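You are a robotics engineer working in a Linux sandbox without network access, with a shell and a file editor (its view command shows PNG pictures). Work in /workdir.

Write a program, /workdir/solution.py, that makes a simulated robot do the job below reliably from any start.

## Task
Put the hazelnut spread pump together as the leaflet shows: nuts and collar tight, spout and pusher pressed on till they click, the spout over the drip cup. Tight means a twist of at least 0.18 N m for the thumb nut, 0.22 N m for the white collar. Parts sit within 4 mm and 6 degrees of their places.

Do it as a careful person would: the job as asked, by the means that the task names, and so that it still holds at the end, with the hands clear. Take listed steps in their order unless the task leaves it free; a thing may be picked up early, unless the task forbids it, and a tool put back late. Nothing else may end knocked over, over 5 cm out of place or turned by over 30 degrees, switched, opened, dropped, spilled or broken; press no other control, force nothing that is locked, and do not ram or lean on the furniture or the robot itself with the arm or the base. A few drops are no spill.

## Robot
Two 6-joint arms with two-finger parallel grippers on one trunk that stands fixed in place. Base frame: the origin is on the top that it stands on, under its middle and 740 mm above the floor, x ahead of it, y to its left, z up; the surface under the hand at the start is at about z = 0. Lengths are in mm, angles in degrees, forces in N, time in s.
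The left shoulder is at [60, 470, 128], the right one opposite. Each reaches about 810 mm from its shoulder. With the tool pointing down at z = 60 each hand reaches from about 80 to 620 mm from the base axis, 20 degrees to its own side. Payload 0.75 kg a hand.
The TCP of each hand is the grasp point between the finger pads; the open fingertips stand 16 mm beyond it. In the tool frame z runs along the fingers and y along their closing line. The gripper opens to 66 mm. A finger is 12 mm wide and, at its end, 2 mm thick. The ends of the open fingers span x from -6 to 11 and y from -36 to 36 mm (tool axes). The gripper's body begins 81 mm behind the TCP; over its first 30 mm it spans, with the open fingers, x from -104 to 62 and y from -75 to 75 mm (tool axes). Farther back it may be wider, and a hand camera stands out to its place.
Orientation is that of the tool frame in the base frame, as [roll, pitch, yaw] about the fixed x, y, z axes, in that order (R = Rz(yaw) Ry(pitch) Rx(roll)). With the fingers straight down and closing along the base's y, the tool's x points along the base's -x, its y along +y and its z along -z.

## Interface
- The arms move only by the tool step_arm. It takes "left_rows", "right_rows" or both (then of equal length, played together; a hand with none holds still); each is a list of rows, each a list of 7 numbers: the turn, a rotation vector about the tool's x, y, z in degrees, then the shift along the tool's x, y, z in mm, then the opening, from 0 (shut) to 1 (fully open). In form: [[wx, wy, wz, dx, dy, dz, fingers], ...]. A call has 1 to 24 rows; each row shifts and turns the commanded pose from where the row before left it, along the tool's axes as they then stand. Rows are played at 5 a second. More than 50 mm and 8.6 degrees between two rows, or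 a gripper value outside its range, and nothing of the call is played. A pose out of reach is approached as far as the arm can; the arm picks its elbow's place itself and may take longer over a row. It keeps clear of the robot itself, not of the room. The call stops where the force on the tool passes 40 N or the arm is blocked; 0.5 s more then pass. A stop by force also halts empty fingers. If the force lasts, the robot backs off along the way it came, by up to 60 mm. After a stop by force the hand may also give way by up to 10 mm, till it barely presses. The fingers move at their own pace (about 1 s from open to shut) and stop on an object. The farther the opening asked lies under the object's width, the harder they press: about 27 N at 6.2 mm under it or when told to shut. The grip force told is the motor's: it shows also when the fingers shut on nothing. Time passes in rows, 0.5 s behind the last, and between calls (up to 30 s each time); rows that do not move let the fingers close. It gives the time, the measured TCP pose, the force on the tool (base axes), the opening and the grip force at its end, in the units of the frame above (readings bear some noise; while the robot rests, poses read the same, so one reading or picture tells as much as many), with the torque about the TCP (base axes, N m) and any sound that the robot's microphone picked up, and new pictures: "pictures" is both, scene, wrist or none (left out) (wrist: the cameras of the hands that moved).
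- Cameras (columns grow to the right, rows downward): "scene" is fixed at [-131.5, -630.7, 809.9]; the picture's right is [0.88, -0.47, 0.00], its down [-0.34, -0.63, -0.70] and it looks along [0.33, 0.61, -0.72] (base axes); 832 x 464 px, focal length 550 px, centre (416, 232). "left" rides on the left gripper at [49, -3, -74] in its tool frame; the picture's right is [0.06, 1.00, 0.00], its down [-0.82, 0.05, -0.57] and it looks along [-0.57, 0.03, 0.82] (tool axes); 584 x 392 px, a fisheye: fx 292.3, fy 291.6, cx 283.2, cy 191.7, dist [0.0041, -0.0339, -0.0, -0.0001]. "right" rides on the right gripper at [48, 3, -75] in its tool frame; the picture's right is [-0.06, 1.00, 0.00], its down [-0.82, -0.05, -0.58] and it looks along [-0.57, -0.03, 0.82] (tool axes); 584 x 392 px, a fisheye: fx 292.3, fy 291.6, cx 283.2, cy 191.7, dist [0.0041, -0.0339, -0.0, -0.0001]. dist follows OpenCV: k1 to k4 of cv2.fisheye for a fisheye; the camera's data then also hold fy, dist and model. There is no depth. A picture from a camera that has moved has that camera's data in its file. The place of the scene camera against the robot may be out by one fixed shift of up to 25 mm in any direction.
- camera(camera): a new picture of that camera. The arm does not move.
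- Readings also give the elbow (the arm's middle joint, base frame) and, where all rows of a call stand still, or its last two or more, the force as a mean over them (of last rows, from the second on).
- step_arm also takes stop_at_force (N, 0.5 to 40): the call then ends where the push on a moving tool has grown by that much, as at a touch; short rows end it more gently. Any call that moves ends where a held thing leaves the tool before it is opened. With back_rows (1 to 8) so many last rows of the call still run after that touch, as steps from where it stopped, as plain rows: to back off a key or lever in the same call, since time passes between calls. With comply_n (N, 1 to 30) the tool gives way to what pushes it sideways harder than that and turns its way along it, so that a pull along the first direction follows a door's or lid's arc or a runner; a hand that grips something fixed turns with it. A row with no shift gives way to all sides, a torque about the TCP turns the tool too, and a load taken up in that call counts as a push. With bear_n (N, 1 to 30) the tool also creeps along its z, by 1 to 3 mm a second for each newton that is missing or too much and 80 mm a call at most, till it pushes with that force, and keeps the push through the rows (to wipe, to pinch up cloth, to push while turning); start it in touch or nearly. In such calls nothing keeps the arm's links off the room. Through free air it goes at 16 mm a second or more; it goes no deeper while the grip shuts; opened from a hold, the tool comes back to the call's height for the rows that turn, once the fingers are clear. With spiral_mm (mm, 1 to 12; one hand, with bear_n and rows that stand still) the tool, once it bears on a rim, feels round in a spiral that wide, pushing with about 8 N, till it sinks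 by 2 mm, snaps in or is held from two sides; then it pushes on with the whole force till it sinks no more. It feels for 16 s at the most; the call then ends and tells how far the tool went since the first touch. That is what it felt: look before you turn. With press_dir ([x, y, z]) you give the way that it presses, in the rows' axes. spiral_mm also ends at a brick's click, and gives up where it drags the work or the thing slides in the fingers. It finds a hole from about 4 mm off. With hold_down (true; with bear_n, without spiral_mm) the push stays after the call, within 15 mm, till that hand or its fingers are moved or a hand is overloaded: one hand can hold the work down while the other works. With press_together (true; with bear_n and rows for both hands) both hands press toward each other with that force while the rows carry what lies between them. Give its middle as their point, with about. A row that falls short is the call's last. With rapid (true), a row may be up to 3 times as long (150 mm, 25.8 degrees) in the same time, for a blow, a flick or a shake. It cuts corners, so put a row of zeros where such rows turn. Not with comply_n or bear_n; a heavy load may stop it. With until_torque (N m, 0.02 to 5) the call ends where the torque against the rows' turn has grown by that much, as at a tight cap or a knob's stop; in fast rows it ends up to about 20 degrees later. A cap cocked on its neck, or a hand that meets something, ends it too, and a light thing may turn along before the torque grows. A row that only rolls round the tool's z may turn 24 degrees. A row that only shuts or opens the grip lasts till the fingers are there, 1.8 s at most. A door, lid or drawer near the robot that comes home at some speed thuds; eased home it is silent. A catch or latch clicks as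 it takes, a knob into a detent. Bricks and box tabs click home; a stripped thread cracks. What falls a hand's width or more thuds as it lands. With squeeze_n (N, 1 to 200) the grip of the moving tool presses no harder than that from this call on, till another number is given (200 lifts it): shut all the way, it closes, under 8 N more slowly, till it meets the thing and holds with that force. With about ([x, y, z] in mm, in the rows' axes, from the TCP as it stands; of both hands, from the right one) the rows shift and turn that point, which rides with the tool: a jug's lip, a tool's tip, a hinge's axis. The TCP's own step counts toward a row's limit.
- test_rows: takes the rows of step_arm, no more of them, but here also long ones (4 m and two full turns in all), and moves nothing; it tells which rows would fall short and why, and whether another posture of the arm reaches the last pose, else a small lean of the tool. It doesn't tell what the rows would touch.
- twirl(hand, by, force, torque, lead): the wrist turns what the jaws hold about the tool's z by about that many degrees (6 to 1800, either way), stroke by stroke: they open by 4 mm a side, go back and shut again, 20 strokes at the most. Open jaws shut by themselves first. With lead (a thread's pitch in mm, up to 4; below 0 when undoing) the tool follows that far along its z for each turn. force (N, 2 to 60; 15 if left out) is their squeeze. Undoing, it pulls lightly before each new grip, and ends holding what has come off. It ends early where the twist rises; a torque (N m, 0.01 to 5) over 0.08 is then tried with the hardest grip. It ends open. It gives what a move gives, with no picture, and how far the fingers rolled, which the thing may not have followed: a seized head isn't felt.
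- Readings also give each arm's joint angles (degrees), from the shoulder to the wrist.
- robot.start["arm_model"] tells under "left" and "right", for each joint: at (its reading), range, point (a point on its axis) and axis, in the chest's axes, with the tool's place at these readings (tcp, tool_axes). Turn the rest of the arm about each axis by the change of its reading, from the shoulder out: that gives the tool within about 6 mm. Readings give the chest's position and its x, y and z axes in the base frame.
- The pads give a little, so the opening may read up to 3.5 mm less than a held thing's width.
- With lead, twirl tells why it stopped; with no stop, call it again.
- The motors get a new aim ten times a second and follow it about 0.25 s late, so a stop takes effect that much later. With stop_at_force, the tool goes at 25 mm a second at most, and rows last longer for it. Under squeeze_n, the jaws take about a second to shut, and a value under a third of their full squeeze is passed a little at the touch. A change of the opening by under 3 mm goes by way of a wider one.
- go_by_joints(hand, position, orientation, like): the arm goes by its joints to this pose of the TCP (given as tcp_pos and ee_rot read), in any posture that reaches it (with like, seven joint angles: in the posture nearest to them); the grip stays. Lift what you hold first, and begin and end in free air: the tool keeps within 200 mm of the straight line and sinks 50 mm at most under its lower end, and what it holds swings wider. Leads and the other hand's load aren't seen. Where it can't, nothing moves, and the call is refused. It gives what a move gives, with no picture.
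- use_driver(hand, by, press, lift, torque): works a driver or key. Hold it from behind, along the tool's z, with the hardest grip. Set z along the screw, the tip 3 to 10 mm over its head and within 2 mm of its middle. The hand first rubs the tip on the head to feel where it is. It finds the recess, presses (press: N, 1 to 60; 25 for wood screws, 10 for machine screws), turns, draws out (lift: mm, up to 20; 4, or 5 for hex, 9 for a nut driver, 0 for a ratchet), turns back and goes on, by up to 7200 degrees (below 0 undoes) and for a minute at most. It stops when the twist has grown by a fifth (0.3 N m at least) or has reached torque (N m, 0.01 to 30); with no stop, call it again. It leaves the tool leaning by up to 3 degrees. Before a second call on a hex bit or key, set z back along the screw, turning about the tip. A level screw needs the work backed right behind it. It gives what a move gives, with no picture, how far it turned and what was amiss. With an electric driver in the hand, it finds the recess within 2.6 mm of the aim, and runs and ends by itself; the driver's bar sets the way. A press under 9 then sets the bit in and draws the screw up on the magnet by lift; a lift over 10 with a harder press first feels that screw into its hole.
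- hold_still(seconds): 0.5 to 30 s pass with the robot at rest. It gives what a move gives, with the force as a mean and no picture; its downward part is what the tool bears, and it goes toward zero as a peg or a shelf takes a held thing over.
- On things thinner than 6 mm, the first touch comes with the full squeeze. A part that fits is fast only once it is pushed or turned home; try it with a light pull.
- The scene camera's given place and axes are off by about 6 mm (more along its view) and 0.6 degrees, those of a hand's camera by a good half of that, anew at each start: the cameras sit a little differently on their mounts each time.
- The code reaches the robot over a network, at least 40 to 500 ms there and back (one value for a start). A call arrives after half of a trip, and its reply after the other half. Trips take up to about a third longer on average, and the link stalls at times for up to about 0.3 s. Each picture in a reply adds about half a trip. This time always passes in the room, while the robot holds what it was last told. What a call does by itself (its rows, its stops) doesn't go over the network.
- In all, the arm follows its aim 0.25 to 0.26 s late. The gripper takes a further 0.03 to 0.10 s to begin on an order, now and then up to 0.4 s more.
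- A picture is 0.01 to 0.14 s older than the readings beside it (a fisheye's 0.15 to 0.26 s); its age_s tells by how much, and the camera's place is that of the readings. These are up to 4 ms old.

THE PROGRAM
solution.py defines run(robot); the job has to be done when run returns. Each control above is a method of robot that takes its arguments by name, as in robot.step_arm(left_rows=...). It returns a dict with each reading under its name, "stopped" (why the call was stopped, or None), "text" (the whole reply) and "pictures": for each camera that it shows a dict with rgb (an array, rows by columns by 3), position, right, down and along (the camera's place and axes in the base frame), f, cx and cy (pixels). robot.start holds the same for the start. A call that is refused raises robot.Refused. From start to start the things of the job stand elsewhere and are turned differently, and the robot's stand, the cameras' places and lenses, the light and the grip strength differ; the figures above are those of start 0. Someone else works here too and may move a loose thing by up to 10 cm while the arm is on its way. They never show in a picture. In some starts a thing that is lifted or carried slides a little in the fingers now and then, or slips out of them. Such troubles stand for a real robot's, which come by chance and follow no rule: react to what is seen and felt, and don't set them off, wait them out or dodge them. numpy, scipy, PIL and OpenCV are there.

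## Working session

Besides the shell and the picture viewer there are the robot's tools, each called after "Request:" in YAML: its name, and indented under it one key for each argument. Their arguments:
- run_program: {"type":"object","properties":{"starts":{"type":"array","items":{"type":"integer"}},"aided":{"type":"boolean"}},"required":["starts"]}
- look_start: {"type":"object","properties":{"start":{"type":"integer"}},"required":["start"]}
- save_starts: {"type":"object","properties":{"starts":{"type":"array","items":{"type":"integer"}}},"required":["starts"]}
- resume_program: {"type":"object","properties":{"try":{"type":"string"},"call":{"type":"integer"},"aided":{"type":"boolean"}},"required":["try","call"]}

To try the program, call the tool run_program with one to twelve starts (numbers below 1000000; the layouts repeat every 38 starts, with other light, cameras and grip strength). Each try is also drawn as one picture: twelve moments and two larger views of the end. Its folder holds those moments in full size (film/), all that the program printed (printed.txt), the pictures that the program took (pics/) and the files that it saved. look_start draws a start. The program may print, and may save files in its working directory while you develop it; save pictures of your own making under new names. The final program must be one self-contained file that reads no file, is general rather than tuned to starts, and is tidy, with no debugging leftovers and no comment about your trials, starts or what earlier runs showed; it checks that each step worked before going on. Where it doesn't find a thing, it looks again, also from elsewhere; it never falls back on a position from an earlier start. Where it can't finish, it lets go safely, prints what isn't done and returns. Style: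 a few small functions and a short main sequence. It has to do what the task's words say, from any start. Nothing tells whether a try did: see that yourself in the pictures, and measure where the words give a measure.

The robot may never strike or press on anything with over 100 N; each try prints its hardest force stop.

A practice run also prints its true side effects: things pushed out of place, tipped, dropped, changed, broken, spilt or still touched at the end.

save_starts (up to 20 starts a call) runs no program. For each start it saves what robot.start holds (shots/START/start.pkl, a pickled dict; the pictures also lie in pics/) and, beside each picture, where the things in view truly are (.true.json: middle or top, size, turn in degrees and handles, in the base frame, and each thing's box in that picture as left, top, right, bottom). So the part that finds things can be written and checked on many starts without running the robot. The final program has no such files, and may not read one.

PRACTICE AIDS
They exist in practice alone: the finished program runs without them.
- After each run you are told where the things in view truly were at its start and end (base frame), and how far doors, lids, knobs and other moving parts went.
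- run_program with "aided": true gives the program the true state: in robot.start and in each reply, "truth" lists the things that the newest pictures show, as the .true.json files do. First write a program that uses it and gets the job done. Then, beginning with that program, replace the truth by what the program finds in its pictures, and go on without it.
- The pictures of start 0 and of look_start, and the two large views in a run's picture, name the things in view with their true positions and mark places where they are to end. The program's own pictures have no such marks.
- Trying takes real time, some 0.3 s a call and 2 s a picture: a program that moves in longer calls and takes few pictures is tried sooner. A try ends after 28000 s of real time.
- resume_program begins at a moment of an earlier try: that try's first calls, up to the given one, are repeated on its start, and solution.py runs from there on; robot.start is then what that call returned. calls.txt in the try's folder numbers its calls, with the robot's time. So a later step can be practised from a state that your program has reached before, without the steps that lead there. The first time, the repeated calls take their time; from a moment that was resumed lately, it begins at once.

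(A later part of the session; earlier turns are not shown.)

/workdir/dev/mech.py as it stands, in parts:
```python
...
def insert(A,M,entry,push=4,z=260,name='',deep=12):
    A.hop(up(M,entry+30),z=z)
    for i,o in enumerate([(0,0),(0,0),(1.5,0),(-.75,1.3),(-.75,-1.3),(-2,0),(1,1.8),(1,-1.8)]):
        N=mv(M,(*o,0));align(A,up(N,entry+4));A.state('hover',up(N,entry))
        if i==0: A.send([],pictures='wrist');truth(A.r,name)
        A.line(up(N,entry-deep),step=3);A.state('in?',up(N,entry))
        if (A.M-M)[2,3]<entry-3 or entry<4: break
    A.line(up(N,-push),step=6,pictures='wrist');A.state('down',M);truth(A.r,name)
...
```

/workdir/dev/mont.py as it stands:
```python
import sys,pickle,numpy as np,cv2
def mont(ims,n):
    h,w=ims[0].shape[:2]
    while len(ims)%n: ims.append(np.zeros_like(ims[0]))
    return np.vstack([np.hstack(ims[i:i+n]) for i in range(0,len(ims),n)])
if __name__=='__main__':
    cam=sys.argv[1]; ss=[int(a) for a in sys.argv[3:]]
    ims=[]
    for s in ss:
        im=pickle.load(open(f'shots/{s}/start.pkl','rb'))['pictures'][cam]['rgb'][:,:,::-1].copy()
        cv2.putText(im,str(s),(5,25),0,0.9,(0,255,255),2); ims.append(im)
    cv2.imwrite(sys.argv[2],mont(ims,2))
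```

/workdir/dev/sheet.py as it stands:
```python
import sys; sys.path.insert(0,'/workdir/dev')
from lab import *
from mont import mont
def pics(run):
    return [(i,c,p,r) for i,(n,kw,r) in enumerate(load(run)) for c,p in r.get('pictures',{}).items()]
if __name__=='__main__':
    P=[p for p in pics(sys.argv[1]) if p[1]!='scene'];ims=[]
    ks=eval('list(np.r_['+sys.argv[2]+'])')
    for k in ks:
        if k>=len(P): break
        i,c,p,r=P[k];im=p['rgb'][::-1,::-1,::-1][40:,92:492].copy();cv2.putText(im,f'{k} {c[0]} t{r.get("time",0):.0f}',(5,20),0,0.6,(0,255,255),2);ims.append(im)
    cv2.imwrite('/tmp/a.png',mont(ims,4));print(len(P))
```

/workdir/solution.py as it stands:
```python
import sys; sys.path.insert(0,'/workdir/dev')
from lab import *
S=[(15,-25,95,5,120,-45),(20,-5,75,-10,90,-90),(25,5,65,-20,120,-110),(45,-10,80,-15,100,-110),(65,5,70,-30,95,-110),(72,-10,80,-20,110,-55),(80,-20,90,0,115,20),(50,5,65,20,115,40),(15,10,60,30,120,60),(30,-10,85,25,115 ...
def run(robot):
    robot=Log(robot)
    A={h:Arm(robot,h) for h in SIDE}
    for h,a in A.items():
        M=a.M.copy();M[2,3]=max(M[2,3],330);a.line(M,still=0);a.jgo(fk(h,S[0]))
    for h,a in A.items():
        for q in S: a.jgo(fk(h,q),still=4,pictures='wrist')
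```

Request:
run_program:
  starts: [0,1,2,3,6,8,10,19,27,29,36,37]
  aided: true

```text
start 0: the program ran to its end; ended at 74 s after 30 calls; force stops 0; side effects: none; picture: runs/014_start0/film.png
truly, at the start (base frame, mm): pump housing middle [352.0, 30.0, 64.0], turned -84.0 degrees; yellow liner middle [389.0, 216.0, 47.0], turned 101.0 degrees; pump cover middle [110.0, 141.0, 12.0], turned 17.0 degrees; white barrel middle [154.0, 4.0, 61.0], turned -124.0 degrees; valve ball middle [326.0, -314.0, 35.0], turned -96.0 degrees; return spring middle [254.0, -417.0, 35.0], turned 163.0 degrees; blue piston middle [153.0, -173.0, 46.0], turned 83.0 degrees; red portion ring middle [-21.0, -202.0, 8.0], turned -115.0 degrees; drip cup middle [341.0, 355.0, 9.0], turned 121.0 degrees; thumb nut middle [211.0, 311.0, 8.0], turned -92.0 degrees; thumb nut middle [125.0, 263.0, 8.0], turned -43.0 degrees; white collar middle [159.0, -344.0, 14.0], turned 118.0 degrees; steel spout middle [531.0, -95.0, 18.0], turned 166.0 degrees; brown pusher middle [165.0, -243.0, 11.0], turned -156.0 degrees; draining block middle [336.0, -221.0, 14.0], turned -96.0 degrees; pump leaflet middle [589.0, 315.0, 133.0], turned -90.0 degrees
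truly, at the end (base frame, mm): pump housing middle [352.0, 30.0, 64.0], turned -84.0 degrees; yellow liner middle [389.0, 216.0, 47.0], turned 101.0 degrees; pump cover middle [110.0, 141.0, 12.0], turned 17.0 degrees; white barrel middle [154.0, 4.0, 61.0], turned -124.0 degrees; valve ball middle [326.0, -314.0, 35.0], turned -96.0 degrees; return spring middle [254.0, -417.0, 35.0], turned 163.0 degrees; blue piston middle [153.0, -173.0, 46.0], turned 83.0 degrees; red portion ring middle [-21.0, -202.0, 8.0], turned -115.0 degrees; drip cup middle [341.0, 355.0, 9.0], turned 121.0 degrees; thumb nut middle [211.0, 311.0, 8.0], turned -92.0 degrees; thumb nut middle [125.0, 263.0, 8.0], turned -43.0 degrees; white collar middle [159.0, -344.0, 14.0], turned 118.0 degrees; steel spout middle [531.0, -95.0, 18.0], turned 166.0 degrees; brown pusher middle [165.0, -243.0, 11.0], turned -156.0 degrees; draining block middle [336.0, -221.0, 14.0], turned -96.0 degrees; pump leaflet middle [589.0, 315.0, 133.0], turned -90.0 degrees

start 1: the program ran to its end; ended at 75 s after 30 calls; force stops 0; side effects: none; picture: runs/014_start1/film.png
truly, at the start (base frame, mm): pump housing middle [354.0, 126.0, 64.0], turned 77.0 degrees; yellow liner middle [256.0, 331.0, 47.0], turned -93.0 degrees; pump cover middle [21.0, 195.0, 12.0], turned -161.0 degrees; white barrel middle [451.0, -199.0, 61.0], turned 163.0 degrees; valve ball middle [345.0, -273.0, 35.0], turned -90.0 degrees; return spring middle [180.0, 63.0, 35.0], turned -126.0 degrees; blue piston middle [492.0, -303.0, 46.0], turned 116.0 degrees; red portion ring middle [367.0, -392.0, 8.0], turned 145.0 degrees; drip cup middle [376.0, 455.0, 9.0], turned 160.0 degrees; thumb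 nut middle [432.0, 323.0, 8.0], turned -121.0 degrees; thumb nut middle [209.0, 443.0, 8.0], turned 176.0 degrees; white collar middle [199.0, -363.0, 14.0], turned 30.0 degrees; steel spout middle [198.0, -152.0, 18.0], turned -118.0 degrees; brown pusher middle [238.0, -234.0, 11.0], turned -14.0 degrees; draining block middle [345.0, -180.0, 14.0], turned -90.0 degrees; pump leaflet middle [589.0, 365.0, 133.0], turned -90.0 degrees
truly, at the end (base frame, mm): pump housing middle [354.0, 126.0, 64.0], turned 77.0 degrees; yellow liner middle [256.0, 331.0, 47.0], turned -93.0 degrees; pump cover middle [21.0, 195.0, 12.0], turned -161.0 degrees; white barrel middle [451.0, -199.0, 61.0], turned 163.0 degrees; valve ball middle [345.0, -273.0, 35.0], turned -90.0 degrees; return spring middle [180.0, 63.0, 35.0], turned -126.0 degrees; blue piston middle [492.0, -303.0, 46.0], turned 116.0 degrees; red portion ring middle [367.0, -392.0, 8.0], turned 145.0 degrees; drip cup middle [376.0, 455.0, 9.0], turned 160.0 degrees; thumb nut middle [432.0, 323.0, 8.0], turned -121.0 degrees; thumb nut middle [209.0, 443.0, 8.0], turned 176.0 degrees; white collar middle [199.0, -363.0, 14.0], turned 30.0 degrees; steel spout middle [198.0, -152.0, 18.0], turned -118.0 degrees; brown pusher middle [238.0, -234.0, 11.0], turned -14.0 degrees; pump leaflet middle [589.0, 365.0, 133.0], turned -90.0 degrees; draining block middle [345.0, -180.0, 14.0], turned -90.0 degrees

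start 2: the program crashed; ended at 1 s after 1 calls; force stops 0; side effects: none; picture: runs/014_start2/film.png
truly, at the start (base frame, mm): pump housing middle [324.0, 15.0, 64.0], turned -89.0 degrees; yellow liner middle [444.0, 211.0, 47.0], turned -85.0 degrees; pump cover middle [99.0, 187.0, 12.0], turned -159.0 degrees; white barrel middle [494.0, -301.0, 61.0], turned -43.0 degrees; valve ball middle [496.0, -195.0, 35.0], turned -108.0 degrees; return spring middle [187.0, 21.0, 35.0], turned -159.0 degrees; blue piston middle [419.0, -170.0, 46.0], turned 146.0 degrees; red portion ring middle [299.0, -410.0, 8.0], turned 76.0 degrees; drip cup middle [410.0, 448.0, 9.0], turned 134.0 degrees; thumb nut middle [351.0, 168.0, 8.0], turned -176.0 degrees; thumb nut middle [170.0, 343.0, 8.0], turned 153.0 degrees; white collar middle [366.0, -389.0, 14.0], turned -174.0 degrees; steel spout middle [170.0, -233.0, 18.0], turned -160.0 degrees; brown pusher middle [257.0, -252.0, 11.0], turned 177.0 degrees; draining block middle [525.0, -107.0, 14.0], turned -108.0 degrees; pump leaflet middle [636.0, 352.0, 133.0], turned -89.0 degrees
truly, at the end (base frame, mm): pump housing middle [324.0, 15.0, 64.0], turned -89.0 degrees; yellow liner middle [444.0, 211.0, 47.0], turned -85.0 degrees; pump cover middle [99.0, 187.0, 12.0], turned -159.0 degrees; white barrel middle [494.0, -301.0, 61.0], turned -43.0 degrees; valve ball middle [496.0, -195.0, 35.0], turned -108.0 degrees; return spring middle [187.0, 21.0, 35.0], turned -159.0 degrees; blue piston middle [419.0, -170.0, 46.0], turned 146.0 degrees; red portion ring middle [299.0, -410.0, 8.0], turned 76.0 degrees; drip cup middle [410.0, 448.0, 9.0], turned 134.0 degrees; thumb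 nut middle [351.0, 168.0, 8.0], turned -176.0 degrees; thumb nut middle [170.0, 343.0, 8.0], turned 153.0 degrees; white collar middle [366.0, -389.0, 14.0], turned -174.0 degrees; steel spout middle [170.0, -233.0, 18.0], turned -160.0 degrees; brown pusher middle [257.0, -252.0, 11.0], turned 177.0 degrees; draining block middle [525.0, -107.0, 14.0], turned -108.0 degrees; pump leaflet middle [636.0, 352.0, 133.0], turned -89.0 degrees
Traceback (most recent call last):
  File "solution.py", line 8, in run
    M=a.M.copy();M[2,3]=max(M[2,3],330);a.line(M,still=0);a.jgo(fk(h,S[0]))
                                                          ~~~~~^^^^^^^^^^^^
  File "/workdir/dev/lab.py", line 81, in jgo
    Ms=[fk(s.h,q0+(q1-q0)*i/n) for i in range(n+1)]
                   ~~^~~
TypeError: unsupported operand type(s) for -: 'float' and 'NoneType'

start 3: the program crashed; ended at 1 s after 1 calls; force stops 0; side effects: none; picture: runs/014_start3/film.png
truly, at the start (base frame, mm): pump housing middle [164.0, -59.0, 64.0], turned 179.0 degrees; yellow liner middle [352.0, 112.0, 47.0], turned -148.0 degrees; pump cover middle [104.0, 160.0, 12.0], turned -127.0 degrees; white barrel middle [324.0, -50.0, 61.0], turned -50.0 degrees; valve ball middle [345.0, -423.0, 35.0], turned -90.0 degrees; return spring middle [485.0, -359.0, 35.0], turned -136.0 degrees; blue piston middle [390.0, 4.0, 46.0], turned 91.0 degrees; red portion ring middle [189.0, -512.0, 8.0], turned -62.0 degrees; drip cup middle [191.0, 340.0, 9.0], turned 135.0 degrees; thumb nut middle [235.0, 241.0, 8.0], turned 81.0 degrees; thumb nut middle [300.0, 249.0, 8.0], turned -73.0 degrees; white collar middle [257.0, -237.0, 14.0], turned 129.0 degrees; steel spout middle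 [132.0, -254.0, 18.0], turned -91.0 degrees; brown pusher middle [176.0, -366.0, 11.0], turned 127.0 degrees; draining block middle [345.0, -330.0, 14.0], turned -90.0 degrees; pump leaflet middle [589.0, 215.0, 133.0], turned -90.0 degrees
truly, at the end (base frame, mm): pump housing middle [164.0, -59.0, 64.0], turned 179.0 degrees; yellow liner middle [352.0, 112.0, 47.0], turned -148.0 degrees; pump cover middle [104.0, 160.0, 12.0], turned -127.0 degrees; white barrel middle [324.0, -50.0, 61.0], turned -50.0 degrees; valve ball middle [345.0, -423.0, 35.0], turned -90.0 degrees; return spring middle [485.0, -359.0, 35.0], turned -136.0 degrees; blue piston middle [390.0, 4.0, 46.0], turned 91.0 degrees; red portion ring middle [189.0, -512.0, 8.0], turned -62.0 degrees; drip cup middle [191.0, 340.0, 9.0], turned 135.0 degrees; thumb nut middle [235.0, 241.0, 8.0], turned 81.0 degrees; thumb nut middle [300.0, 249.0, 8.0], turned -73.0 degrees; white collar middle [257.0, -237.0, 14.0], turned 129.0 degrees; steel spout middle [132.0, -254.0, 18.0], turned -91.0 degrees; brown pusher middle [176.0, -366.0, 11.0], turned 127.0 degrees; draining block middle [345.0, -330.0, 14.0], turned -90.0 degrees; pump leaflet middle [589.0, 215.0, 133.0], turned -90.0 degrees
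Traceback (most recent call last):
  File "solution.py", line 8, in run
    M=a.M.copy();M[2,3]=max(M[2,3],330);a.line(M,still=0);a.jgo(fk(h,S[0]))
                                                          ~~~~~^^^^^^^^^^^^
  File "/workdir/dev/lab.py", line 81, in jgo
    Ms=[fk(s.h,q0+(q1-q0)*i/n) for i in range(n+1)]
                   ~~^~~
TypeError: unsupported operand type(s) for -: 'float' and 'NoneType'

start 6: the program ran to its end; ended at 89 s after 30 calls; force stops 0; side effects: none; picture: runs/014_start6/film.png
truly, at the start (base frame, mm): pump housing middle [368.0, -40.0, 64.0], turned -83.0 degrees; yellow liner middle [450.0, 154.0, 47.0], turned -109.0 degrees; pump cover middle [141.0, 195.0, 12.0], turned 81.0 degrees; white barrel middle [589.0, 13.0, 61.0], turned -105.0 degrees; valve ball middle [497.0, -386.0, 35.0], turned -95.0 degrees; return spring middle [309.0, -410.0, 35.0], turned -103.0 degrees; blue piston middle [119.0, -95.0, 46.0], turned -120.0 degrees; red portion ring middle [150.0, -370.0, 8.0], turned -48.0 degrees; drip cup middle [292.0, 344.0, 9.0], turned -78.0 degrees; thumb nut middle [164.0, 326.0, 8.0], turned 126.0 degrees; thumb nut middle [424.0, 334.0, 8.0], turned -23.0 degrees; white collar middle [382.0, -284.0, 14.0], turned 90.0 degrees; steel spout middle [604.0, -88.0, 18.0], turned 147.0 degrees; brown pusher middle [186.0, -65.0, 11.0], turned 96.0 degrees; draining block middle [506.0, -294.0, 14.0], turned -95.0 degrees; pump leaflet middle [668.0, 313.0, 133.0], turned -92.0 degrees
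truly, at the end (base frame, mm): pump housing middle [368.0, -40.0, 64.0], turned -83.0 degrees; yellow liner middle [450.0, 154.0, 47.0], turned -109.0 degrees; pump cover middle [141.0, 195.0, 12.0], turned 81.0 degrees; white barrel middle [589.0, 13.0, 61.0], turned -105.0 degrees; valve ball middle [497.0, -386.0, 35.0], turned -95.0 degrees; return spring middle [309.0, -410.0, 35.0], turned -103.0 degrees; blue piston middle [119.0, -95.0, 46.0], turned -120.0 degrees; red portion ring middle [150.0, -370.0, 8.0], turned -48.0 degrees; drip cup middle [292.0, 344.0, 9.0], turned -78.0 degrees; thumb nut middle [164.0, 326.0, 8.0], turned 126.0 degrees; thumb nut middle [424.0, 334.0, 8.0], turned -23.0 degrees; white collar middle [382.0, -284.0, 14.0], turned 90.0 degrees; steel spout middle [604.0, -88.0, 18.0], turned 147.0 degrees; brown pusher middle [186.0, -65.0, 11.0], turned 96.0 degrees; draining block middle [506.0, -294.0, 14.0], turned -95.0 degrees

start 8: the program ran to its end; ended at 79 s after 30 calls; force stops 0; side effects: none; picture: runs/014_start8/film.png
truly, at the start (base frame, mm): pump housing middle [353.0, -25.0, 64.0], turned -90.0 degrees; yellow liner middle [581.0, -12.0, 47.0], turned -87.0 degrees; pump cover middle [312.0, 265.0, 12.0], turned -113.0 degrees; white barrel middle [187.0, -77.0, 61.0], turned -98.0 degrees; valve ball middle [340.0, -351.0, 35.0], turned -115.0 degrees; return spring middle [561.0, -235.0, 35.0], turned 93.0 degrees; blue piston middle [554.0, -329.0, 46.0], turned 169.0 degrees; red portion ring middle [266.0, 114.0, 8.0], turned 40.0 degrees; drip cup middle [474.0, 278.0, 9.0], turned -147.0 degrees; thumb nut middle [376.0, 408.0, 8.0], turned 174.0 degrees; thumb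 nut middle [454.0, 104.0, 8.0], turned 14.0 degrees; white collar middle [181.0, -342.0, 14.0], turned -96.0 degrees; steel spout middle [578.0, -137.0, 18.0], turned 65.0 degrees; brown pusher middle [332.0, -441.0, 11.0], turned -10.0 degrees; draining block middle [379.0, -267.0, 14.0], turned -115.0 degrees; pump leaflet middle [689.0, 265.0, 133.0], turned -90.0 degrees
truly, at the end (base frame, mm): pump housing middle [353.0, -25.0, 64.0], turned -90.0 degrees; yellow liner middle [581.0, -12.0, 47.0], turned -87.0 degrees; pump cover middle [312.0, 265.0, 12.0], turned -113.0 degrees; white barrel middle [187.0, -77.0, 61.0], turned -98.0 degrees; valve ball middle [340.0, -351.0, 35.0], turned -115.0 degrees; return spring middle [561.0, -235.0, 35.0], turned 93.0 degrees; blue piston middle [554.0, -329.0, 46.0], turned 169.0 degrees; red portion ring middle [266.0, 114.0, 8.0], turned 40.0 degrees; drip cup middle [474.0, 278.0, 9.0], turned -147.0 degrees; thumb nut middle [376.0, 408.0, 8.0], turned 174.0 degrees; thumb nut middle [454.0, 104.0, 8.0], turned 14.0 degrees; white collar middle [181.0, -342.0, 14.0], turned -96.0 degrees; steel spout middle [578.0, -137.0, 18.0], turned 65.0 degrees; brown pusher middle [332.0, -441.0, 11.0], turned -10.0 degrees; draining block middle [379.0, -267.0, 14.0], turned -115.0 degrees

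start 10: the program crashed; ended at 5 s after 3 calls; force stops 0; side effects: none; picture: runs/014_start10/film.png
truly, at the start (base frame, mm): pump housing middle [463.0, 84.0, 64.0], turned -87.0 degrees; yellow liner middle [493.0, 271.0, 47.0], turned 83.0 degrees; pump cover middle [146.0, 184.0, 12.0], turned -20.0 degrees; white barrel middle [300.0, 78.0, 61.0], turned -23.0 degrees; valve ball middle [449.0, -290.0, 35.0], turned -90.0 degrees; return spring middle [324.0, -5.0, 35.0], turned 130.0 degrees; blue piston middle [331.0, -70.0, 46.0], turned 71.0 degrees; red portion ring middle [180.0, -294.0, 8.0], turned -104.0 degrees; drip cup middle [332.0, 522.0, 9.0], turned -163.0 degrees; thumb nut middle [186.0, 391.0, 8.0], turned -107.0 degrees; thumb nut middle [457.0, 376.0, 8.0], turned -131.0 degrees; white collar middle [127.0, -106.0, 14.0], turned -121.0 degrees; steel spout middle [627.0, -188.0, 18.0], turned 21.0 degrees; brown pusher middle [225.0, -99.0, 11.0], turned 139.0 degrees; draining block middle [449.0, -197.0, 14.0], turned -90.0 degrees; pump leaflet middle [685.0, 331.0, 133.0], turned -91.0 degrees
truly, at the end (base frame, mm): pump housing middle [463.0, 84.0, 64.0], turned -87.0 degrees; yellow liner middle [493.0, 271.0, 47.0], turned 83.0 degrees; pump cover middle [146.0, 184.0, 12.0], turned -20.0 degrees; white barrel middle [300.0, 78.0, 61.0], turned -23.0 degrees; valve ball middle [449.0, -290.0, 35.0], turned -90.0 degrees; return spring middle [324.0, -5.0, 35.0], turned 130.0 degrees; blue piston middle [331.0, -70.0, 46.0], turned 71.0 degrees; red portion ring middle [180.0, -294.0, 8.0], turned -104.0 degrees; drip cup middle [332.0, 522.0, 9.0], turned -163.0 degrees; thumb nut middle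 [186.0, 391.0, 8.0], turned -107.0 degrees; thumb nut middle [457.0, 376.0, 8.0], turned -131.0 degrees; white collar middle [127.0, -106.0, 14.0], turned -121.0 degrees; steel spout middle [627.0, -188.0, 18.0], turned 21.0 degrees; brown pusher middle [225.0, -99.0, 11.0], turned 139.0 degrees; draining block middle [449.0, -197.0, 14.0], turned -90.0 degrees
Traceback (most recent call last):
  File "solution.py", line 8, in run
    M=a.M.copy();M[2,3]=max(M[2,3],330);a.line(M,still=0);a.jgo(fk(h,S[0]))
                                                          ~~~~~^^^^^^^^^^^^
  File "/workdir/dev/lab.py", line 81, in jgo
    Ms=[fk(s.h,q0+(q1-q0)*i/n) for i in range(n+1)]
                   ~~^~~
TypeError: unsupported operand type(s) for -: 'float' and 'NoneType'

start 19: the program ran to its end; ended at 77 s after 30 calls; force stops 0; side effects: none; picture: runs/014_start19/film.png
truly, at the start (base frame, mm): pump housing middle [235.0, 34.0, 64.0], turned 173.0 degrees; yellow liner middle [414.0, 152.0, 47.0], turned -82.0 degrees; pump cover middle [20.0, 254.0, 12.0], turned -103.0 degrees; white barrel middle [503.0, -197.0, 61.0], turned 159.0 degrees; valve ball middle [345.0, -423.0, 35.0], turned -90.0 degrees; return spring middle [245.0, -206.0, 11.0], turned 172.0 degrees; blue piston middle [220.0, -311.0, 46.0], turned 13.0 degrees; red portion ring middle [382.0, -105.0, 8.0], turned 56.0 degrees; drip cup middle [230.0, 385.0, 9.0], turned -41.0 degrees; thumb nut middle [124.0, 187.0, 8.0], turned -121.0 degrees; thumb nut middle [231.0, 259.0, 8.0], turned 94.0 degrees; white collar middle [249.0, -477.0, 14.0], turned 45.0 degrees; steel spout middle [235.0, -155.0, 18.0], turned 72.0 degrees; brown pusher middle [451.0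, -311.0, 11.0], turned 75.0 degrees; draining block middle [345.0, -330.0, 14.0], turned -90.0 degrees; pump leaflet middle [581.0, 219.0, 133.0], turned -90.0 degrees
truly, at the end (base frame, mm): pump housing middle [235.0, 34.0, 64.0], turned 173.0 degrees; yellow liner middle [414.0, 152.0, 47.0], turned -82.0 degrees; pump cover middle [20.0, 254.0, 12.0], turned -103.0 degrees; white barrel middle [503.0, -197.0, 61.0], turned 159.0 degrees; valve ball middle [345.0, -423.0, 35.0], turned -90.0 degrees; return spring middle [245.0, -206.0, 11.0], turned 172.0 degrees; blue piston middle [220.0, -311.0, 46.0], turned 13.0 degrees; red portion ring middle [382.0, -105.0, 8.0], turned 56.0 degrees; drip cup middle [230.0, 385.0, 9.0], turned -41.0 degrees; thumb nut middle [124.0, 187.0, 8.0], turned -121.0 degrees; thumb nut middle [231.0, 259.0, 8.0], turned 94.0 degrees; white collar middle [249.0, -477.0, 14.0], turned 45.0 degrees; steel spout middle [235.0, -155.0, 18.0], turned 72.0 degrees; brown pusher middle [451.0, -311.0, 11.0], turned 75.0 degrees; draining block middle [345.0, -330.0, 14.0], turned -90.0 degrees; pump leaflet middle [581.0, 219.0, 133.0], turned -90.0 degrees

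start 27: the program ran to its end; ended at 89 s after 30 calls; force stops 0; side effects: none; picture: runs/014_start27/film.png
truly, at the start (base frame, mm): pump housing middle [309.0, 99.0, 64.0], turned -90.0 degrees; yellow liner middle [474.0, 445.0, 47.0], turned 40.0 degrees; pump cover middle [320.0, 330.0, 12.0], turned -82.0 degrees; white barrel middle [212.0, -314.0, 61.0], turned 148.0 degrees; valve ball middle [445.0, -273.0, 35.0], turned -90.0 degrees; return spring middle [166.0, 23.0, 35.0], turned -60.0 degrees; blue piston middle [338.0, -131.0, 46.0], turned 71.0 degrees; red portion ring middle [621.0, -24.0, 8.0], turned -169.0 degrees; drip cup middle [459.0, 306.0, 9.0], turned 56.0 degrees; thumb nut middle [125.0, 358.0, 8.0], turned 161.0 degrees; thumb nut middle [365.0, 530.0, 8.0], turned -139.0 degrees; white collar middle [512.0, -10.0, 14.0], turned -91.0 degrees; steel spout middle [245.0, -166.0, 18.0], turned 168.0 degrees; brown pusher middle [568.0, -220.0, 11.0], turned 104.0 degrees; draining block middle [445.0, -180.0, 14.0], turned -90.0 degrees
truly, at the end (base frame, mm): pump housing middle [309.0, 99.0, 64.0], turned -90.0 degrees; yellow liner middle [474.0, 445.0, 47.0], turned 40.0 degrees; pump cover middle [320.0, 330.0, 12.0], turned -82.0 degrees; white barrel middle [212.0, -314.0, 61.0], turned 148.0 degrees; valve ball middle [445.0, -273.0, 35.0], turned -90.0 degrees; return spring middle [166.0, 23.0, 35.0], turned -60.0 degrees; blue piston middle [338.0, -131.0, 46.0], turned 71.0 degrees; red portion ring middle [621.0, -24.0, 8.0], turned -169.0 degrees; drip cup middle [459.0, 306.0, 9.0], turned 56.0 degrees; thumb nut middle [125.0, 358.0, 8.0], turned 161.0 degrees; thumb nut middle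 [365.0, 530.0, 8.0], turned -139.0 degrees; white collar middle [512.0, -10.0, 14.0], turned -91.0 degrees; steel spout middle [245.0, -166.0, 18.0], turned 168.0 degrees; brown pusher middle [568.0, -220.0, 11.0], turned 104.0 degrees; draining block middle [445.0, -180.0, 14.0], turned -90.0 degrees

start 29: the program crashed; ended at 6 s after 3 calls; force stops 0; side effects: none; picture: runs/014_start29/film.png
truly, at the start (base frame, mm): pump housing middle [445.0, 95.0, 64.0], turned -79.0 degrees; yellow liner middle [419.0, 326.0, 47.0], turned -6.0 degrees; pump cover middle [205.0, 286.0, 12.0], turned -64.0 degrees; white barrel middle [135.0, -213.0, 61.0], turned 134.0 degrees; valve ball middle [443.0, -296.0, 35.0], turned -91.0 degrees; return spring middle [660.0, -94.0, 35.0], turned 66.0 degrees; blue piston middle [574.0, -163.0, 46.0], turned 58.0 degrees; red portion ring middle [267.0, -326.0, 8.0], turned -150.0 degrees; drip cup middle [422.0, 473.0, 9.0], turned 64.0 degrees; thumb nut middle [305.0, 575.0, 8.0], turned 63.0 degrees; thumb nut middle [293.0, 457.0, 8.0], turned 8.0 degrees; white collar middle [305.0, -77.0, 14.0], turned 21.0 degrees; steel spout middle [358.0, -210.0, 18.0], turned -2.0 degrees; brown pusher middle [169.0, 102.0, 11.0], turned -136.0 degrees; draining block middle [444.0, -203.0, 14.0], turned -91.0 degrees
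truly, at the end (base frame, mm): pump housing middle [445.0, 95.0, 64.0], turned -79.0 degrees; yellow liner middle [419.0, 326.0, 47.0], turned -6.0 degrees; pump cover middle [205.0, 286.0, 12.0], turned -64.0 degrees; white barrel middle [135.0, -213.0, 61.0], turned 134.0 degrees; valve ball middle [443.0, -296.0, 35.0], turned -91.0 degrees; return spring middle [660.0, -94.0, 35.0], turned 66.0 degrees; blue piston middle [574.0, -163.0, 46.0], turned 58.0 degrees; red portion ring middle [267.0, -326.0, 8.0], turned -150.0 degrees; drip cup middle [422.0, 473.0, 9.0], turned 64.0 degrees; thumb nut middle [305.0, 575.0, 8.0], turned 63.0 degrees; thumb nut middle [293.0, 457.0, 8.0], turned 8.0 degrees; white collar middle [305.0, -77.0, 14.0], turned 21.0 degrees; steel spout middle [358.0, -210.0, 18.0], turned -2.0 degrees; brown pusher middle [169.0, 102.0, 11.0], turned -136.0 degrees; draining block middle [444.0, -203.0, 14.0], turned -91.0 degrees
Traceback (most recent call last):
  File "solution.py", line 8, in run
    M=a.M.copy();M[2,3]=max(M[2,3],330);a.line(M,still=0);a.jgo(fk(h,S[0]))
                                                          ~~~~~^^^^^^^^^^^^
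  File "/workdir/dev/lab.py", line 81, in jgo
    Ms=[fk(s.h,q0+(q1-q0)*i/n) for i in range(n+1)]
                   ~~^~~
TypeError: unsupported operand type(s) for -: 'float' and 'NoneType'

start 36: the program ran to its end; ended at 85 s after 30 calls; force stops 0; side effects: none; picture: runs/014_start36/film.png
truly, at the start (base frame, mm): pump housing middle [223.0, 39.0, 64.0], turned 165.0 degrees; yellow liner middle [417.0, 177.0, 47.0], turned -165.0 degrees; pump cover middle [270.0, 312.0, 12.0], turned 81.0 degrees; white barrel middle [413.0, 33.0, 61.0], turned -67.0 degrees; valve ball middle [395.0, -279.0, 35.0], turned -94.0 degrees; blue piston middle [492.0, -224.0, 46.0], turned -59.0 degrees; red portion ring middle [271.0, -223.0, 8.0], turned 5.0 degrees; drip cup middle [346.0, 456.0, 9.0], turned -169.0 degrees; thumb nut middle [103.0, 202.0, 8.0], turned 168.0 degrees; thumb nut middle [159.0, 373.0, 8.0], turned 66.0 degrees; white collar middle [202.0, -196.0, 14.0], turned 28.0 degrees; steel spout middle [553.0, -128.0, 18.0], turned 19.0 degrees; brown pusher middle [282.0, -134.0, 11.0], turned 114.0 degrees; draining block middle [402.0, -186.0, 14.0], turned -94.0 degrees; pump leaflet middle [631.0, 336.0, 133.0], turned -91.0 degrees
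truly, at the end (base frame, mm): pump housing middle [223.0, 39.0, 64.0], turned 165.0 degrees; yellow liner middle [417.0, 177.0, 47.0], turned -165.0 degrees; pump cover middle [270.0, 312.0, 12.0], turned 81.0 degrees; white barrel middle [413.0, 33.0, 61.0], turned -67.0 degrees; valve ball middle [395.0, -279.0, 35.0], turned -94.0 degrees; return spring middle [502.0, -26.0, 35.0], turned -73.0 degrees; blue piston middle [492.0, -224.0, 46.0], turned -59.0 degrees; red portion ring middle [271.0, -223.0, 8.0], turned 5.0 degrees; drip cup middle [346.0, 456.0, 9.0], turned -169.0 degrees; thumb nut middle [103.0, 202.0, 8.0], turned 168.0 degrees; thumb nut middle [159.0, 373.0, 8.0], turned 66.0 degrees; white collar middle [202.0, -196.0, 14.0], turned 28.0 degrees; steel spout middle [553.0, -128.0, 18.0], turned 19.0 degrees; brown pusher middle [282.0, -134.0, 11.0], turned 114.0 degrees; draining block middle [402.0, -186.0, 14.0], turned -94.0 degrees; pump leaflet middle [631.0, 336.0, 133.0], turned -91.0 degrees

start 37: the program crashed; ended at 1 s after 1 calls; force stops 0; side effects: none; picture: runs/014_start37/film.png
truly, at the start (base frame, mm): pump housing middle [243.0, 28.0, 64.0], turned -139.0 degrees; yellow liner middle [492.0, 9.0, 47.0], turned 166.0 degrees; pump cover middle [146.0, 284.0, 12.0], turned 166.0 degrees; white barrel middle [369.0, -156.0, 61.0], turned -172.0 degrees; valve ball middle [452.0, -305.0, 35.0], turned -90.0 degrees; return spring middle [333.0, 209.0, 35.0], turned -137.0 degrees; blue piston middle [559.0, -310.0, 10.0], turned 103.0 degrees; red portion ring middle [202.0, -156.0, 8.0], turned 77.0 degrees; drip cup middle [213.0, 509.0, 9.0], turned 19.0 degrees; thumb nut middle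 [466.0, 226.0, 8.0], turned 176.0 degrees; thumb nut middle [444.0, 409.0, 8.0], turned -62.0 degrees; white collar middle [635.0, -74.0, 14.0], turned -59.0 degrees; steel spout middle [349.0, -347.0, 18.0], turned 51.0 degrees; brown pusher middle [294.0, -189.0, 11.0], turned -166.0 degrees; draining block middle [452.0, -212.0, 14.0], turned -90.0 degrees
truly, at the end (base frame, mm): pump housing middle [243.0, 28.0, 64.0], turned -139.0 degrees; yellow liner middle [492.0, 9.0, 47.0], turned 166.0 degrees; pump cover middle [146.0, 284.0, 12.0], turned 166.0 degrees; white barrel middle [369.0, -156.0, 61.0], turned -172.0 degrees; valve ball middle [452.0, -305.0, 35.0], turned -90.0 degrees; return spring middle [333.0, 209.0, 35.0], turned -137.0 degrees; blue piston middle [559.0, -310.0, 10.0], turned 103.0 degrees; red portion ring middle [202.0, -156.0, 8.0], turned 77.0 degrees; drip cup middle [213.0, 509.0, 9.0], turned 19.0 degrees; thumb nut middle [466.0, 226.0, 8.0], turned 176.0 degrees; thumb nut middle [444.0, 409.0, 8.0], turned -62.0 degrees; white collar middle [635.0, -74.0, 14.0], turned -59.0 degrees; steel spout middle [349.0, -347.0, 18.0], turned 51.0 degrees; brown pusher middle [294.0, -189.0, 11.0], turned -166.0 degrees; draining block middle [452.0, -212.0, 14.0], turned -90.0 degrees
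Traceback (most recent call last):
  File "solution.py", line 8, in run
    M=a.M.copy();M[2,3]=max(M[2,3],330);a.line(M,still=0);a.jgo(fk(h,S[0]))
                                                          ~~~~~^^^^^^^^^^^^
  File "/workdir/dev/lab.py", line 81, in jgo
    Ms=[fk(s.h,q0+(q1-q0)*i/n) for i in range(n+1)]
                   ~~^~~
TypeError: unsupported operand type(s) for -: 'float' and 'NoneType'
```

```bash
cd /workdir; sed -i 's/M=a.M.copy();M\[2,3\]=max(M\[2,3\],330);a.line(M,still=0);a.jgo(fk(h,S\[0\]))/q=ik(h,a.M);a.jgo(fk(h,(q[0],*S[0][1:])),still=0);a.jgo(fk(h,S[0]))/' solution.py
```

```text
(no output)
```

Request:
run_program:
  starts: [2,3,10,29,37]
  aided: true

```text
start 2: the program ran to its end; ended at 87 s after 30 calls; force stops 0; side effects: none; picture: runs/015_start2/film.png
truly, at the start (base frame, mm): pump housing middle [324.0, 15.0, 64.0], turned -89.0 degrees; yellow liner middle [444.0, 211.0, 47.0], turned -85.0 degrees; pump cover middle [99.0, 187.0, 12.0], turned -159.0 degrees; white barrel middle [494.0, -301.0, 61.0], turned -43.0 degrees; valve ball middle [496.0, -195.0, 35.0], turned -108.0 degrees; return spring middle [187.0, 21.0, 35.0], turned -159.0 degrees; blue piston middle [419.0, -170.0, 46.0], turned 146.0 degrees; red portion ring middle [299.0, -410.0, 8.0], turned 76.0 degrees; drip cup middle [410.0, 448.0, 9.0], turned 134.0 degrees; thumb nut middle [351.0, 168.0, 8.0], turned -176.0 degrees; thumb nut middle [170.0, 343.0, 8.0], turned 153.0 degrees; white collar middle [366.0, -389.0, 14.0], turned -174.0 degrees; steel spout middle [170.0, -233.0, 18.0], turned -160.0 degrees; brown pusher middle [257.0, -252.0, 11.0], turned 177.0 degrees; draining block middle [525.0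, -107.0, 14.0], turned -108.0 degrees; pump leaflet middle [636.0, 352.0, 133.0], turned -89.0 degrees
truly, at the end (base frame, mm): pump housing middle [324.0, 15.0, 64.0], turned -89.0 degrees; yellow liner middle [444.0, 211.0, 47.0], turned -85.0 degrees; pump cover middle [99.0, 187.0, 12.0], turned -159.0 degrees; white barrel middle [494.0, -301.0, 61.0], turned -43.0 degrees; valve ball middle [496.0, -195.0, 35.0], turned -108.0 degrees; return spring middle [187.0, 21.0, 35.0], turned -159.0 degrees; blue piston middle [419.0, -170.0, 46.0], turned 146.0 degrees; red portion ring middle [299.0, -410.0, 8.0], turned 76.0 degrees; drip cup middle [410.0, 448.0, 9.0], turned 134.0 degrees; thumb nut middle [351.0, 168.0, 8.0], turned -176.0 degrees; thumb nut middle [170.0, 343.0, 8.0], turned 153.0 degrees; white collar middle [366.0, -389.0, 14.0], turned -174.0 degrees; steel spout middle [170.0, -233.0, 18.0], turned -160.0 degrees; brown pusher middle [257.0, -252.0, 11.0], turned 177.0 degrees; pump leaflet middle [636.0, 352.0, 133.0], turned -89.0 degrees

start 3: the program ran to its end; ended at 81 s after 30 calls; force stops 0; side effects: none; picture: runs/015_start3/film.png
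truly, at the start (base frame, mm): pump housing middle [164.0, -59.0, 64.0], turned 179.0 degrees; yellow liner middle [352.0, 112.0, 47.0], turned -148.0 degrees; pump cover middle [104.0, 160.0, 12.0], turned -127.0 degrees; white barrel middle [324.0, -50.0, 61.0], turned -50.0 degrees; valve ball middle [345.0, -423.0, 35.0], turned -90.0 degrees; return spring middle [485.0, -359.0, 35.0], turned -136.0 degrees; blue piston middle [390.0, 4.0, 46.0], turned 91.0 degrees; red portion ring middle [189.0, -512.0, 8.0], turned -62.0 degrees; drip cup middle [191.0, 340.0, 9.0], turned 135.0 degrees; thumb nut middle [235.0, 241.0, 8.0], turned 81.0 degrees; thumb nut middle [300.0, 249.0, 8.0], turned -73.0 degrees; white collar middle [257.0, -237.0, 14.0], turned 129.0 degrees; steel spout middle [132.0, -254.0, 18.0], turned -91.0 degrees; brown pusher middle [176.0, -366.0, 11.0], turned 127.0 degrees; draining block middle [345.0, -330.0, 14.0], turned -90.0 degrees; pump leaflet middle [589.0, 215.0, 133.0], turned -90.0 degrees
truly, at the end (base frame, mm): pump housing middle [164.0, -59.0, 64.0], turned 179.0 degrees; yellow liner middle [352.0, 112.0, 47.0], turned -148.0 degrees; pump cover middle [104.0, 160.0, 12.0], turned -127.0 degrees; white barrel middle [324.0, -50.0, 61.0], turned -50.0 degrees; valve ball middle [345.0, -423.0, 35.0], turned -90.0 degrees; return spring middle [485.0, -359.0, 35.0], turned -136.0 degrees; blue piston middle [390.0, 4.0, 46.0], turned 91.0 degrees; red portion ring middle [189.0, -512.0, 8.0], turned -62.0 degrees; drip cup middle [191.0, 340.0, 9.0], turned 135.0 degrees; thumb nut middle [235.0, 241.0, 8.0], turned 81.0 degrees; thumb nut middle [300.0, 249.0, 8.0], turned -73.0 degrees; white collar middle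 [257.0, -237.0, 14.0], turned 129.0 degrees; steel spout middle [132.0, -254.0, 18.0], turned -91.0 degrees; brown pusher middle [176.0, -366.0, 11.0], turned 127.0 degrees; draining block middle [345.0, -330.0, 14.0], turned -90.0 degrees

start 10: the program ran to its end; ended at 80 s after 30 calls; force stops 0; side effects: none; picture: runs/015_start10/film.png
truly, at the start (base frame, mm): pump housing middle [463.0, 84.0, 64.0], turned -87.0 degrees; yellow liner middle [493.0, 271.0, 47.0], turned 83.0 degrees; pump cover middle [146.0, 184.0, 12.0], turned -20.0 degrees; white barrel middle [300.0, 78.0, 61.0], turned -23.0 degrees; valve ball middle [449.0, -290.0, 35.0], turned -90.0 degrees; return spring middle [324.0, -5.0, 35.0], turned 130.0 degrees; blue piston middle [331.0, -70.0, 46.0], turned 71.0 degrees; red portion ring middle [180.0, -294.0, 8.0], turned -104.0 degrees; drip cup middle [332.0, 522.0, 9.0], turned -163.0 degrees; thumb nut middle [186.0, 391.0, 8.0], turned -107.0 degrees; thumb nut middle [457.0, 376.0, 8.0], turned -131.0 degrees; white collar middle [127.0, -106.0, 14.0], turned -121.0 degrees; steel spout middle [627.0, -188.0, 18.0], turned 21.0 degrees; brown pusher middle [225.0, -99.0, 11.0], turned 139.0 degrees; draining block middle [449.0, -197.0, 14.0], turned -90.0 degrees; pump leaflet middle [685.0, 331.0, 133.0], turned -91.0 degrees
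truly, at the end (base frame, mm): pump housing middle [463.0, 84.0, 64.0], turned -87.0 degrees; yellow liner middle [493.0, 271.0, 47.0], turned 83.0 degrees; pump cover middle [146.0, 184.0, 12.0], turned -20.0 degrees; white barrel middle [300.0, 78.0, 61.0], turned -23.0 degrees; valve ball middle [449.0, -290.0, 35.0], turned -90.0 degrees; return spring middle [324.0, -5.0, 35.0], turned 130.0 degrees; blue piston middle [331.0, -70.0, 46.0], turned 71.0 degrees; red portion ring middle [180.0, -294.0, 8.0], turned -104.0 degrees; drip cup middle [332.0, 522.0, 9.0], turned -163.0 degrees; thumb nut middle [186.0, 391.0, 8.0], turned -107.0 degrees; thumb nut middle [457.0, 376.0, 8.0], turned -131.0 degrees; white collar middle [127.0, -106.0, 14.0], turned -121.0 degrees; steel spout middle [627.0, -188.0, 18.0], turned 21.0 degrees; brown pusher middle [225.0, -99.0, 11.0], turned 139.0 degrees; draining block middle [449.0, -197.0, 14.0], turned -90.0 degrees

start 29: the program ran to its end; ended at 94 s after 30 calls; force stops 0; side effects: none; picture: runs/015_start29/film.png
truly, at the start (base frame, mm): pump housing middle [445.0, 95.0, 64.0], turned -79.0 degrees; yellow liner middle [419.0, 326.0, 47.0], turned -6.0 degrees; pump cover middle [205.0, 286.0, 12.0], turned -64.0 degrees; white barrel middle [135.0, -213.0, 61.0], turned 134.0 degrees; valve ball middle [443.0, -296.0, 35.0], turned -91.0 degrees; return spring middle [660.0, -94.0, 35.0], turned 66.0 degrees; blue piston middle [574.0, -163.0, 46.0], turned 58.0 degrees; red portion ring middle [267.0, -326.0, 8.0], turned -150.0 degrees; drip cup middle [422.0, 473.0, 9.0], turned 64.0 degrees; thumb nut middle [305.0, 575.0, 8.0], turned 63.0 degrees; thumb nut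 middle [293.0, 457.0, 8.0], turned 8.0 degrees; white collar middle [305.0, -77.0, 14.0], turned 21.0 degrees; steel spout middle [358.0, -210.0, 18.0], turned -2.0 degrees; brown pusher middle [169.0, 102.0, 11.0], turned -136.0 degrees; draining block middle [444.0, -203.0, 14.0], turned -91.0 degrees
truly, at the end (base frame, mm): pump housing middle [445.0, 95.0, 64.0], turned -79.0 degrees; yellow liner middle [419.0, 326.0, 47.0], turned -6.0 degrees; pump cover middle [205.0, 286.0, 12.0], turned -64.0 degrees; white barrel middle [135.0, -213.0, 61.0], turned 134.0 degrees; valve ball middle [443.0, -296.0, 35.0], turned -91.0 degrees; return spring middle [660.0, -94.0, 35.0], turned 66.0 degrees; blue piston middle [574.0, -163.0, 46.0], turned 58.0 degrees; red portion ring middle [267.0, -326.0, 8.0], turned -150.0 degrees; drip cup middle [422.0, 473.0, 9.0], turned 64.0 degrees; thumb nut middle [305.0, 575.0, 8.0], turned 63.0 degrees; thumb nut middle [293.0, 457.0, 8.0], turned 8.0 degrees; white collar middle [305.0, -77.0, 14.0], turned 21.0 degrees; steel spout middle [358.0, -210.0, 18.0], turned -2.0 degrees; brown pusher middle [169.0, 102.0, 11.0], turned -136.0 degrees; draining block middle [444.0, -203.0, 14.0], turned -91.0 degrees

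start 37: the program ran to its end; ended at 77 s after 30 calls; force stops 0; side effects: none; picture: runs/015_start37/film.png
truly, at the start (base frame, mm): pump housing middle [243.0, 28.0, 64.0], turned -139.0 degrees; yellow liner middle [492.0, 9.0, 47.0], turned 166.0 degrees; pump cover middle [146.0, 284.0, 12.0], turned 166.0 degrees; white barrel middle [369.0, -156.0, 61.0], turned -172.0 degrees; valve ball middle [452.0, -305.0, 35.0], turned -90.0 degrees; return spring middle [333.0, 209.0, 35.0], turned -137.0 degrees; blue piston middle [559.0, -310.0, 10.0], turned 103.0 degrees; red portion ring middle [202.0, -156.0, 8.0], turned 77.0 degrees; drip cup middle [213.0, 509.0, 9.0], turned 19.0 degrees; thumb nut middle [466.0, 226.0, 8.0], turned 176.0 degrees; thumb nut middle [444.0, 409.0, 8.0], turned -62.0 degrees; white collar middle [635.0, -74.0, 14.0], turned -59.0 degrees; steel spout middle [349.0, -347.0, 18.0], turned 51.0 degrees; brown pusher middle [294.0, -189.0, 11.0], turned -166.0 degrees; draining block middle [452.0, -212.0, 14.0], turned -90.0 degrees
truly, at the end (base frame, mm): pump housing middle [243.0, 28.0, 64.0], turned -139.0 degrees; yellow liner middle [492.0, 9.0, 47.0], turned 166.0 degrees; pump cover middle [146.0, 284.0, 12.0], turned 166.0 degrees; white barrel middle [369.0, -156.0, 61.0], turned -172.0 degrees; valve ball middle [452.0, -305.0, 35.0], turned -90.0 degrees; return spring middle [333.0, 209.0, 35.0], turned -137.0 degrees; blue piston middle [559.0, -310.0, 10.0], turned 103.0 degrees; red portion ring middle [202.0, -156.0, 8.0], turned 77.0 degrees; drip cup middle [213.0, 509.0, 9.0], turned 19.0 degrees; thumb nut middle [466.0, 226.0, 8.0], turned 176.0 degrees; thumb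 nut middle [444.0, 409.0, 8.0], turned -62.0 degrees; white collar middle [635.0, -74.0, 14.0], turned -59.0 degrees; steel spout middle [349.0, -347.0, 18.0], turned 51.0 degrees; brown pusher middle [294.0, -189.0, 11.0], turned -166.0 degrees; draining block middle [452.0, -212.0, 14.0], turned -90.0 degrees; pump leaflet middle [620.0, 396.0, 133.0], turned -96.0 degrees
```

```bash
cd /workdir; python3 - <<'E'
import sys; sys.path.insert(0,'dev')
from sheet import *
ims=[]
for run,ks in (('014_start1',(3,5,9,20)),('015_start10',(4,7,17,22)),('014_start19',(4,9,16,25)),('015_start29',(5,12,19,27))):
    P=pics('runs/'+run)
    for k in ks: ims.append(cv2.resize(P[k][2]['rgb'][::-1,::-1,::-1],None,fx=.8,fy=.8,interpolation=cv2.INTER_AREA))
cv2.imwrite('/tmp/a.png',mont(ims,4))
E
```

```text
(no output)
```

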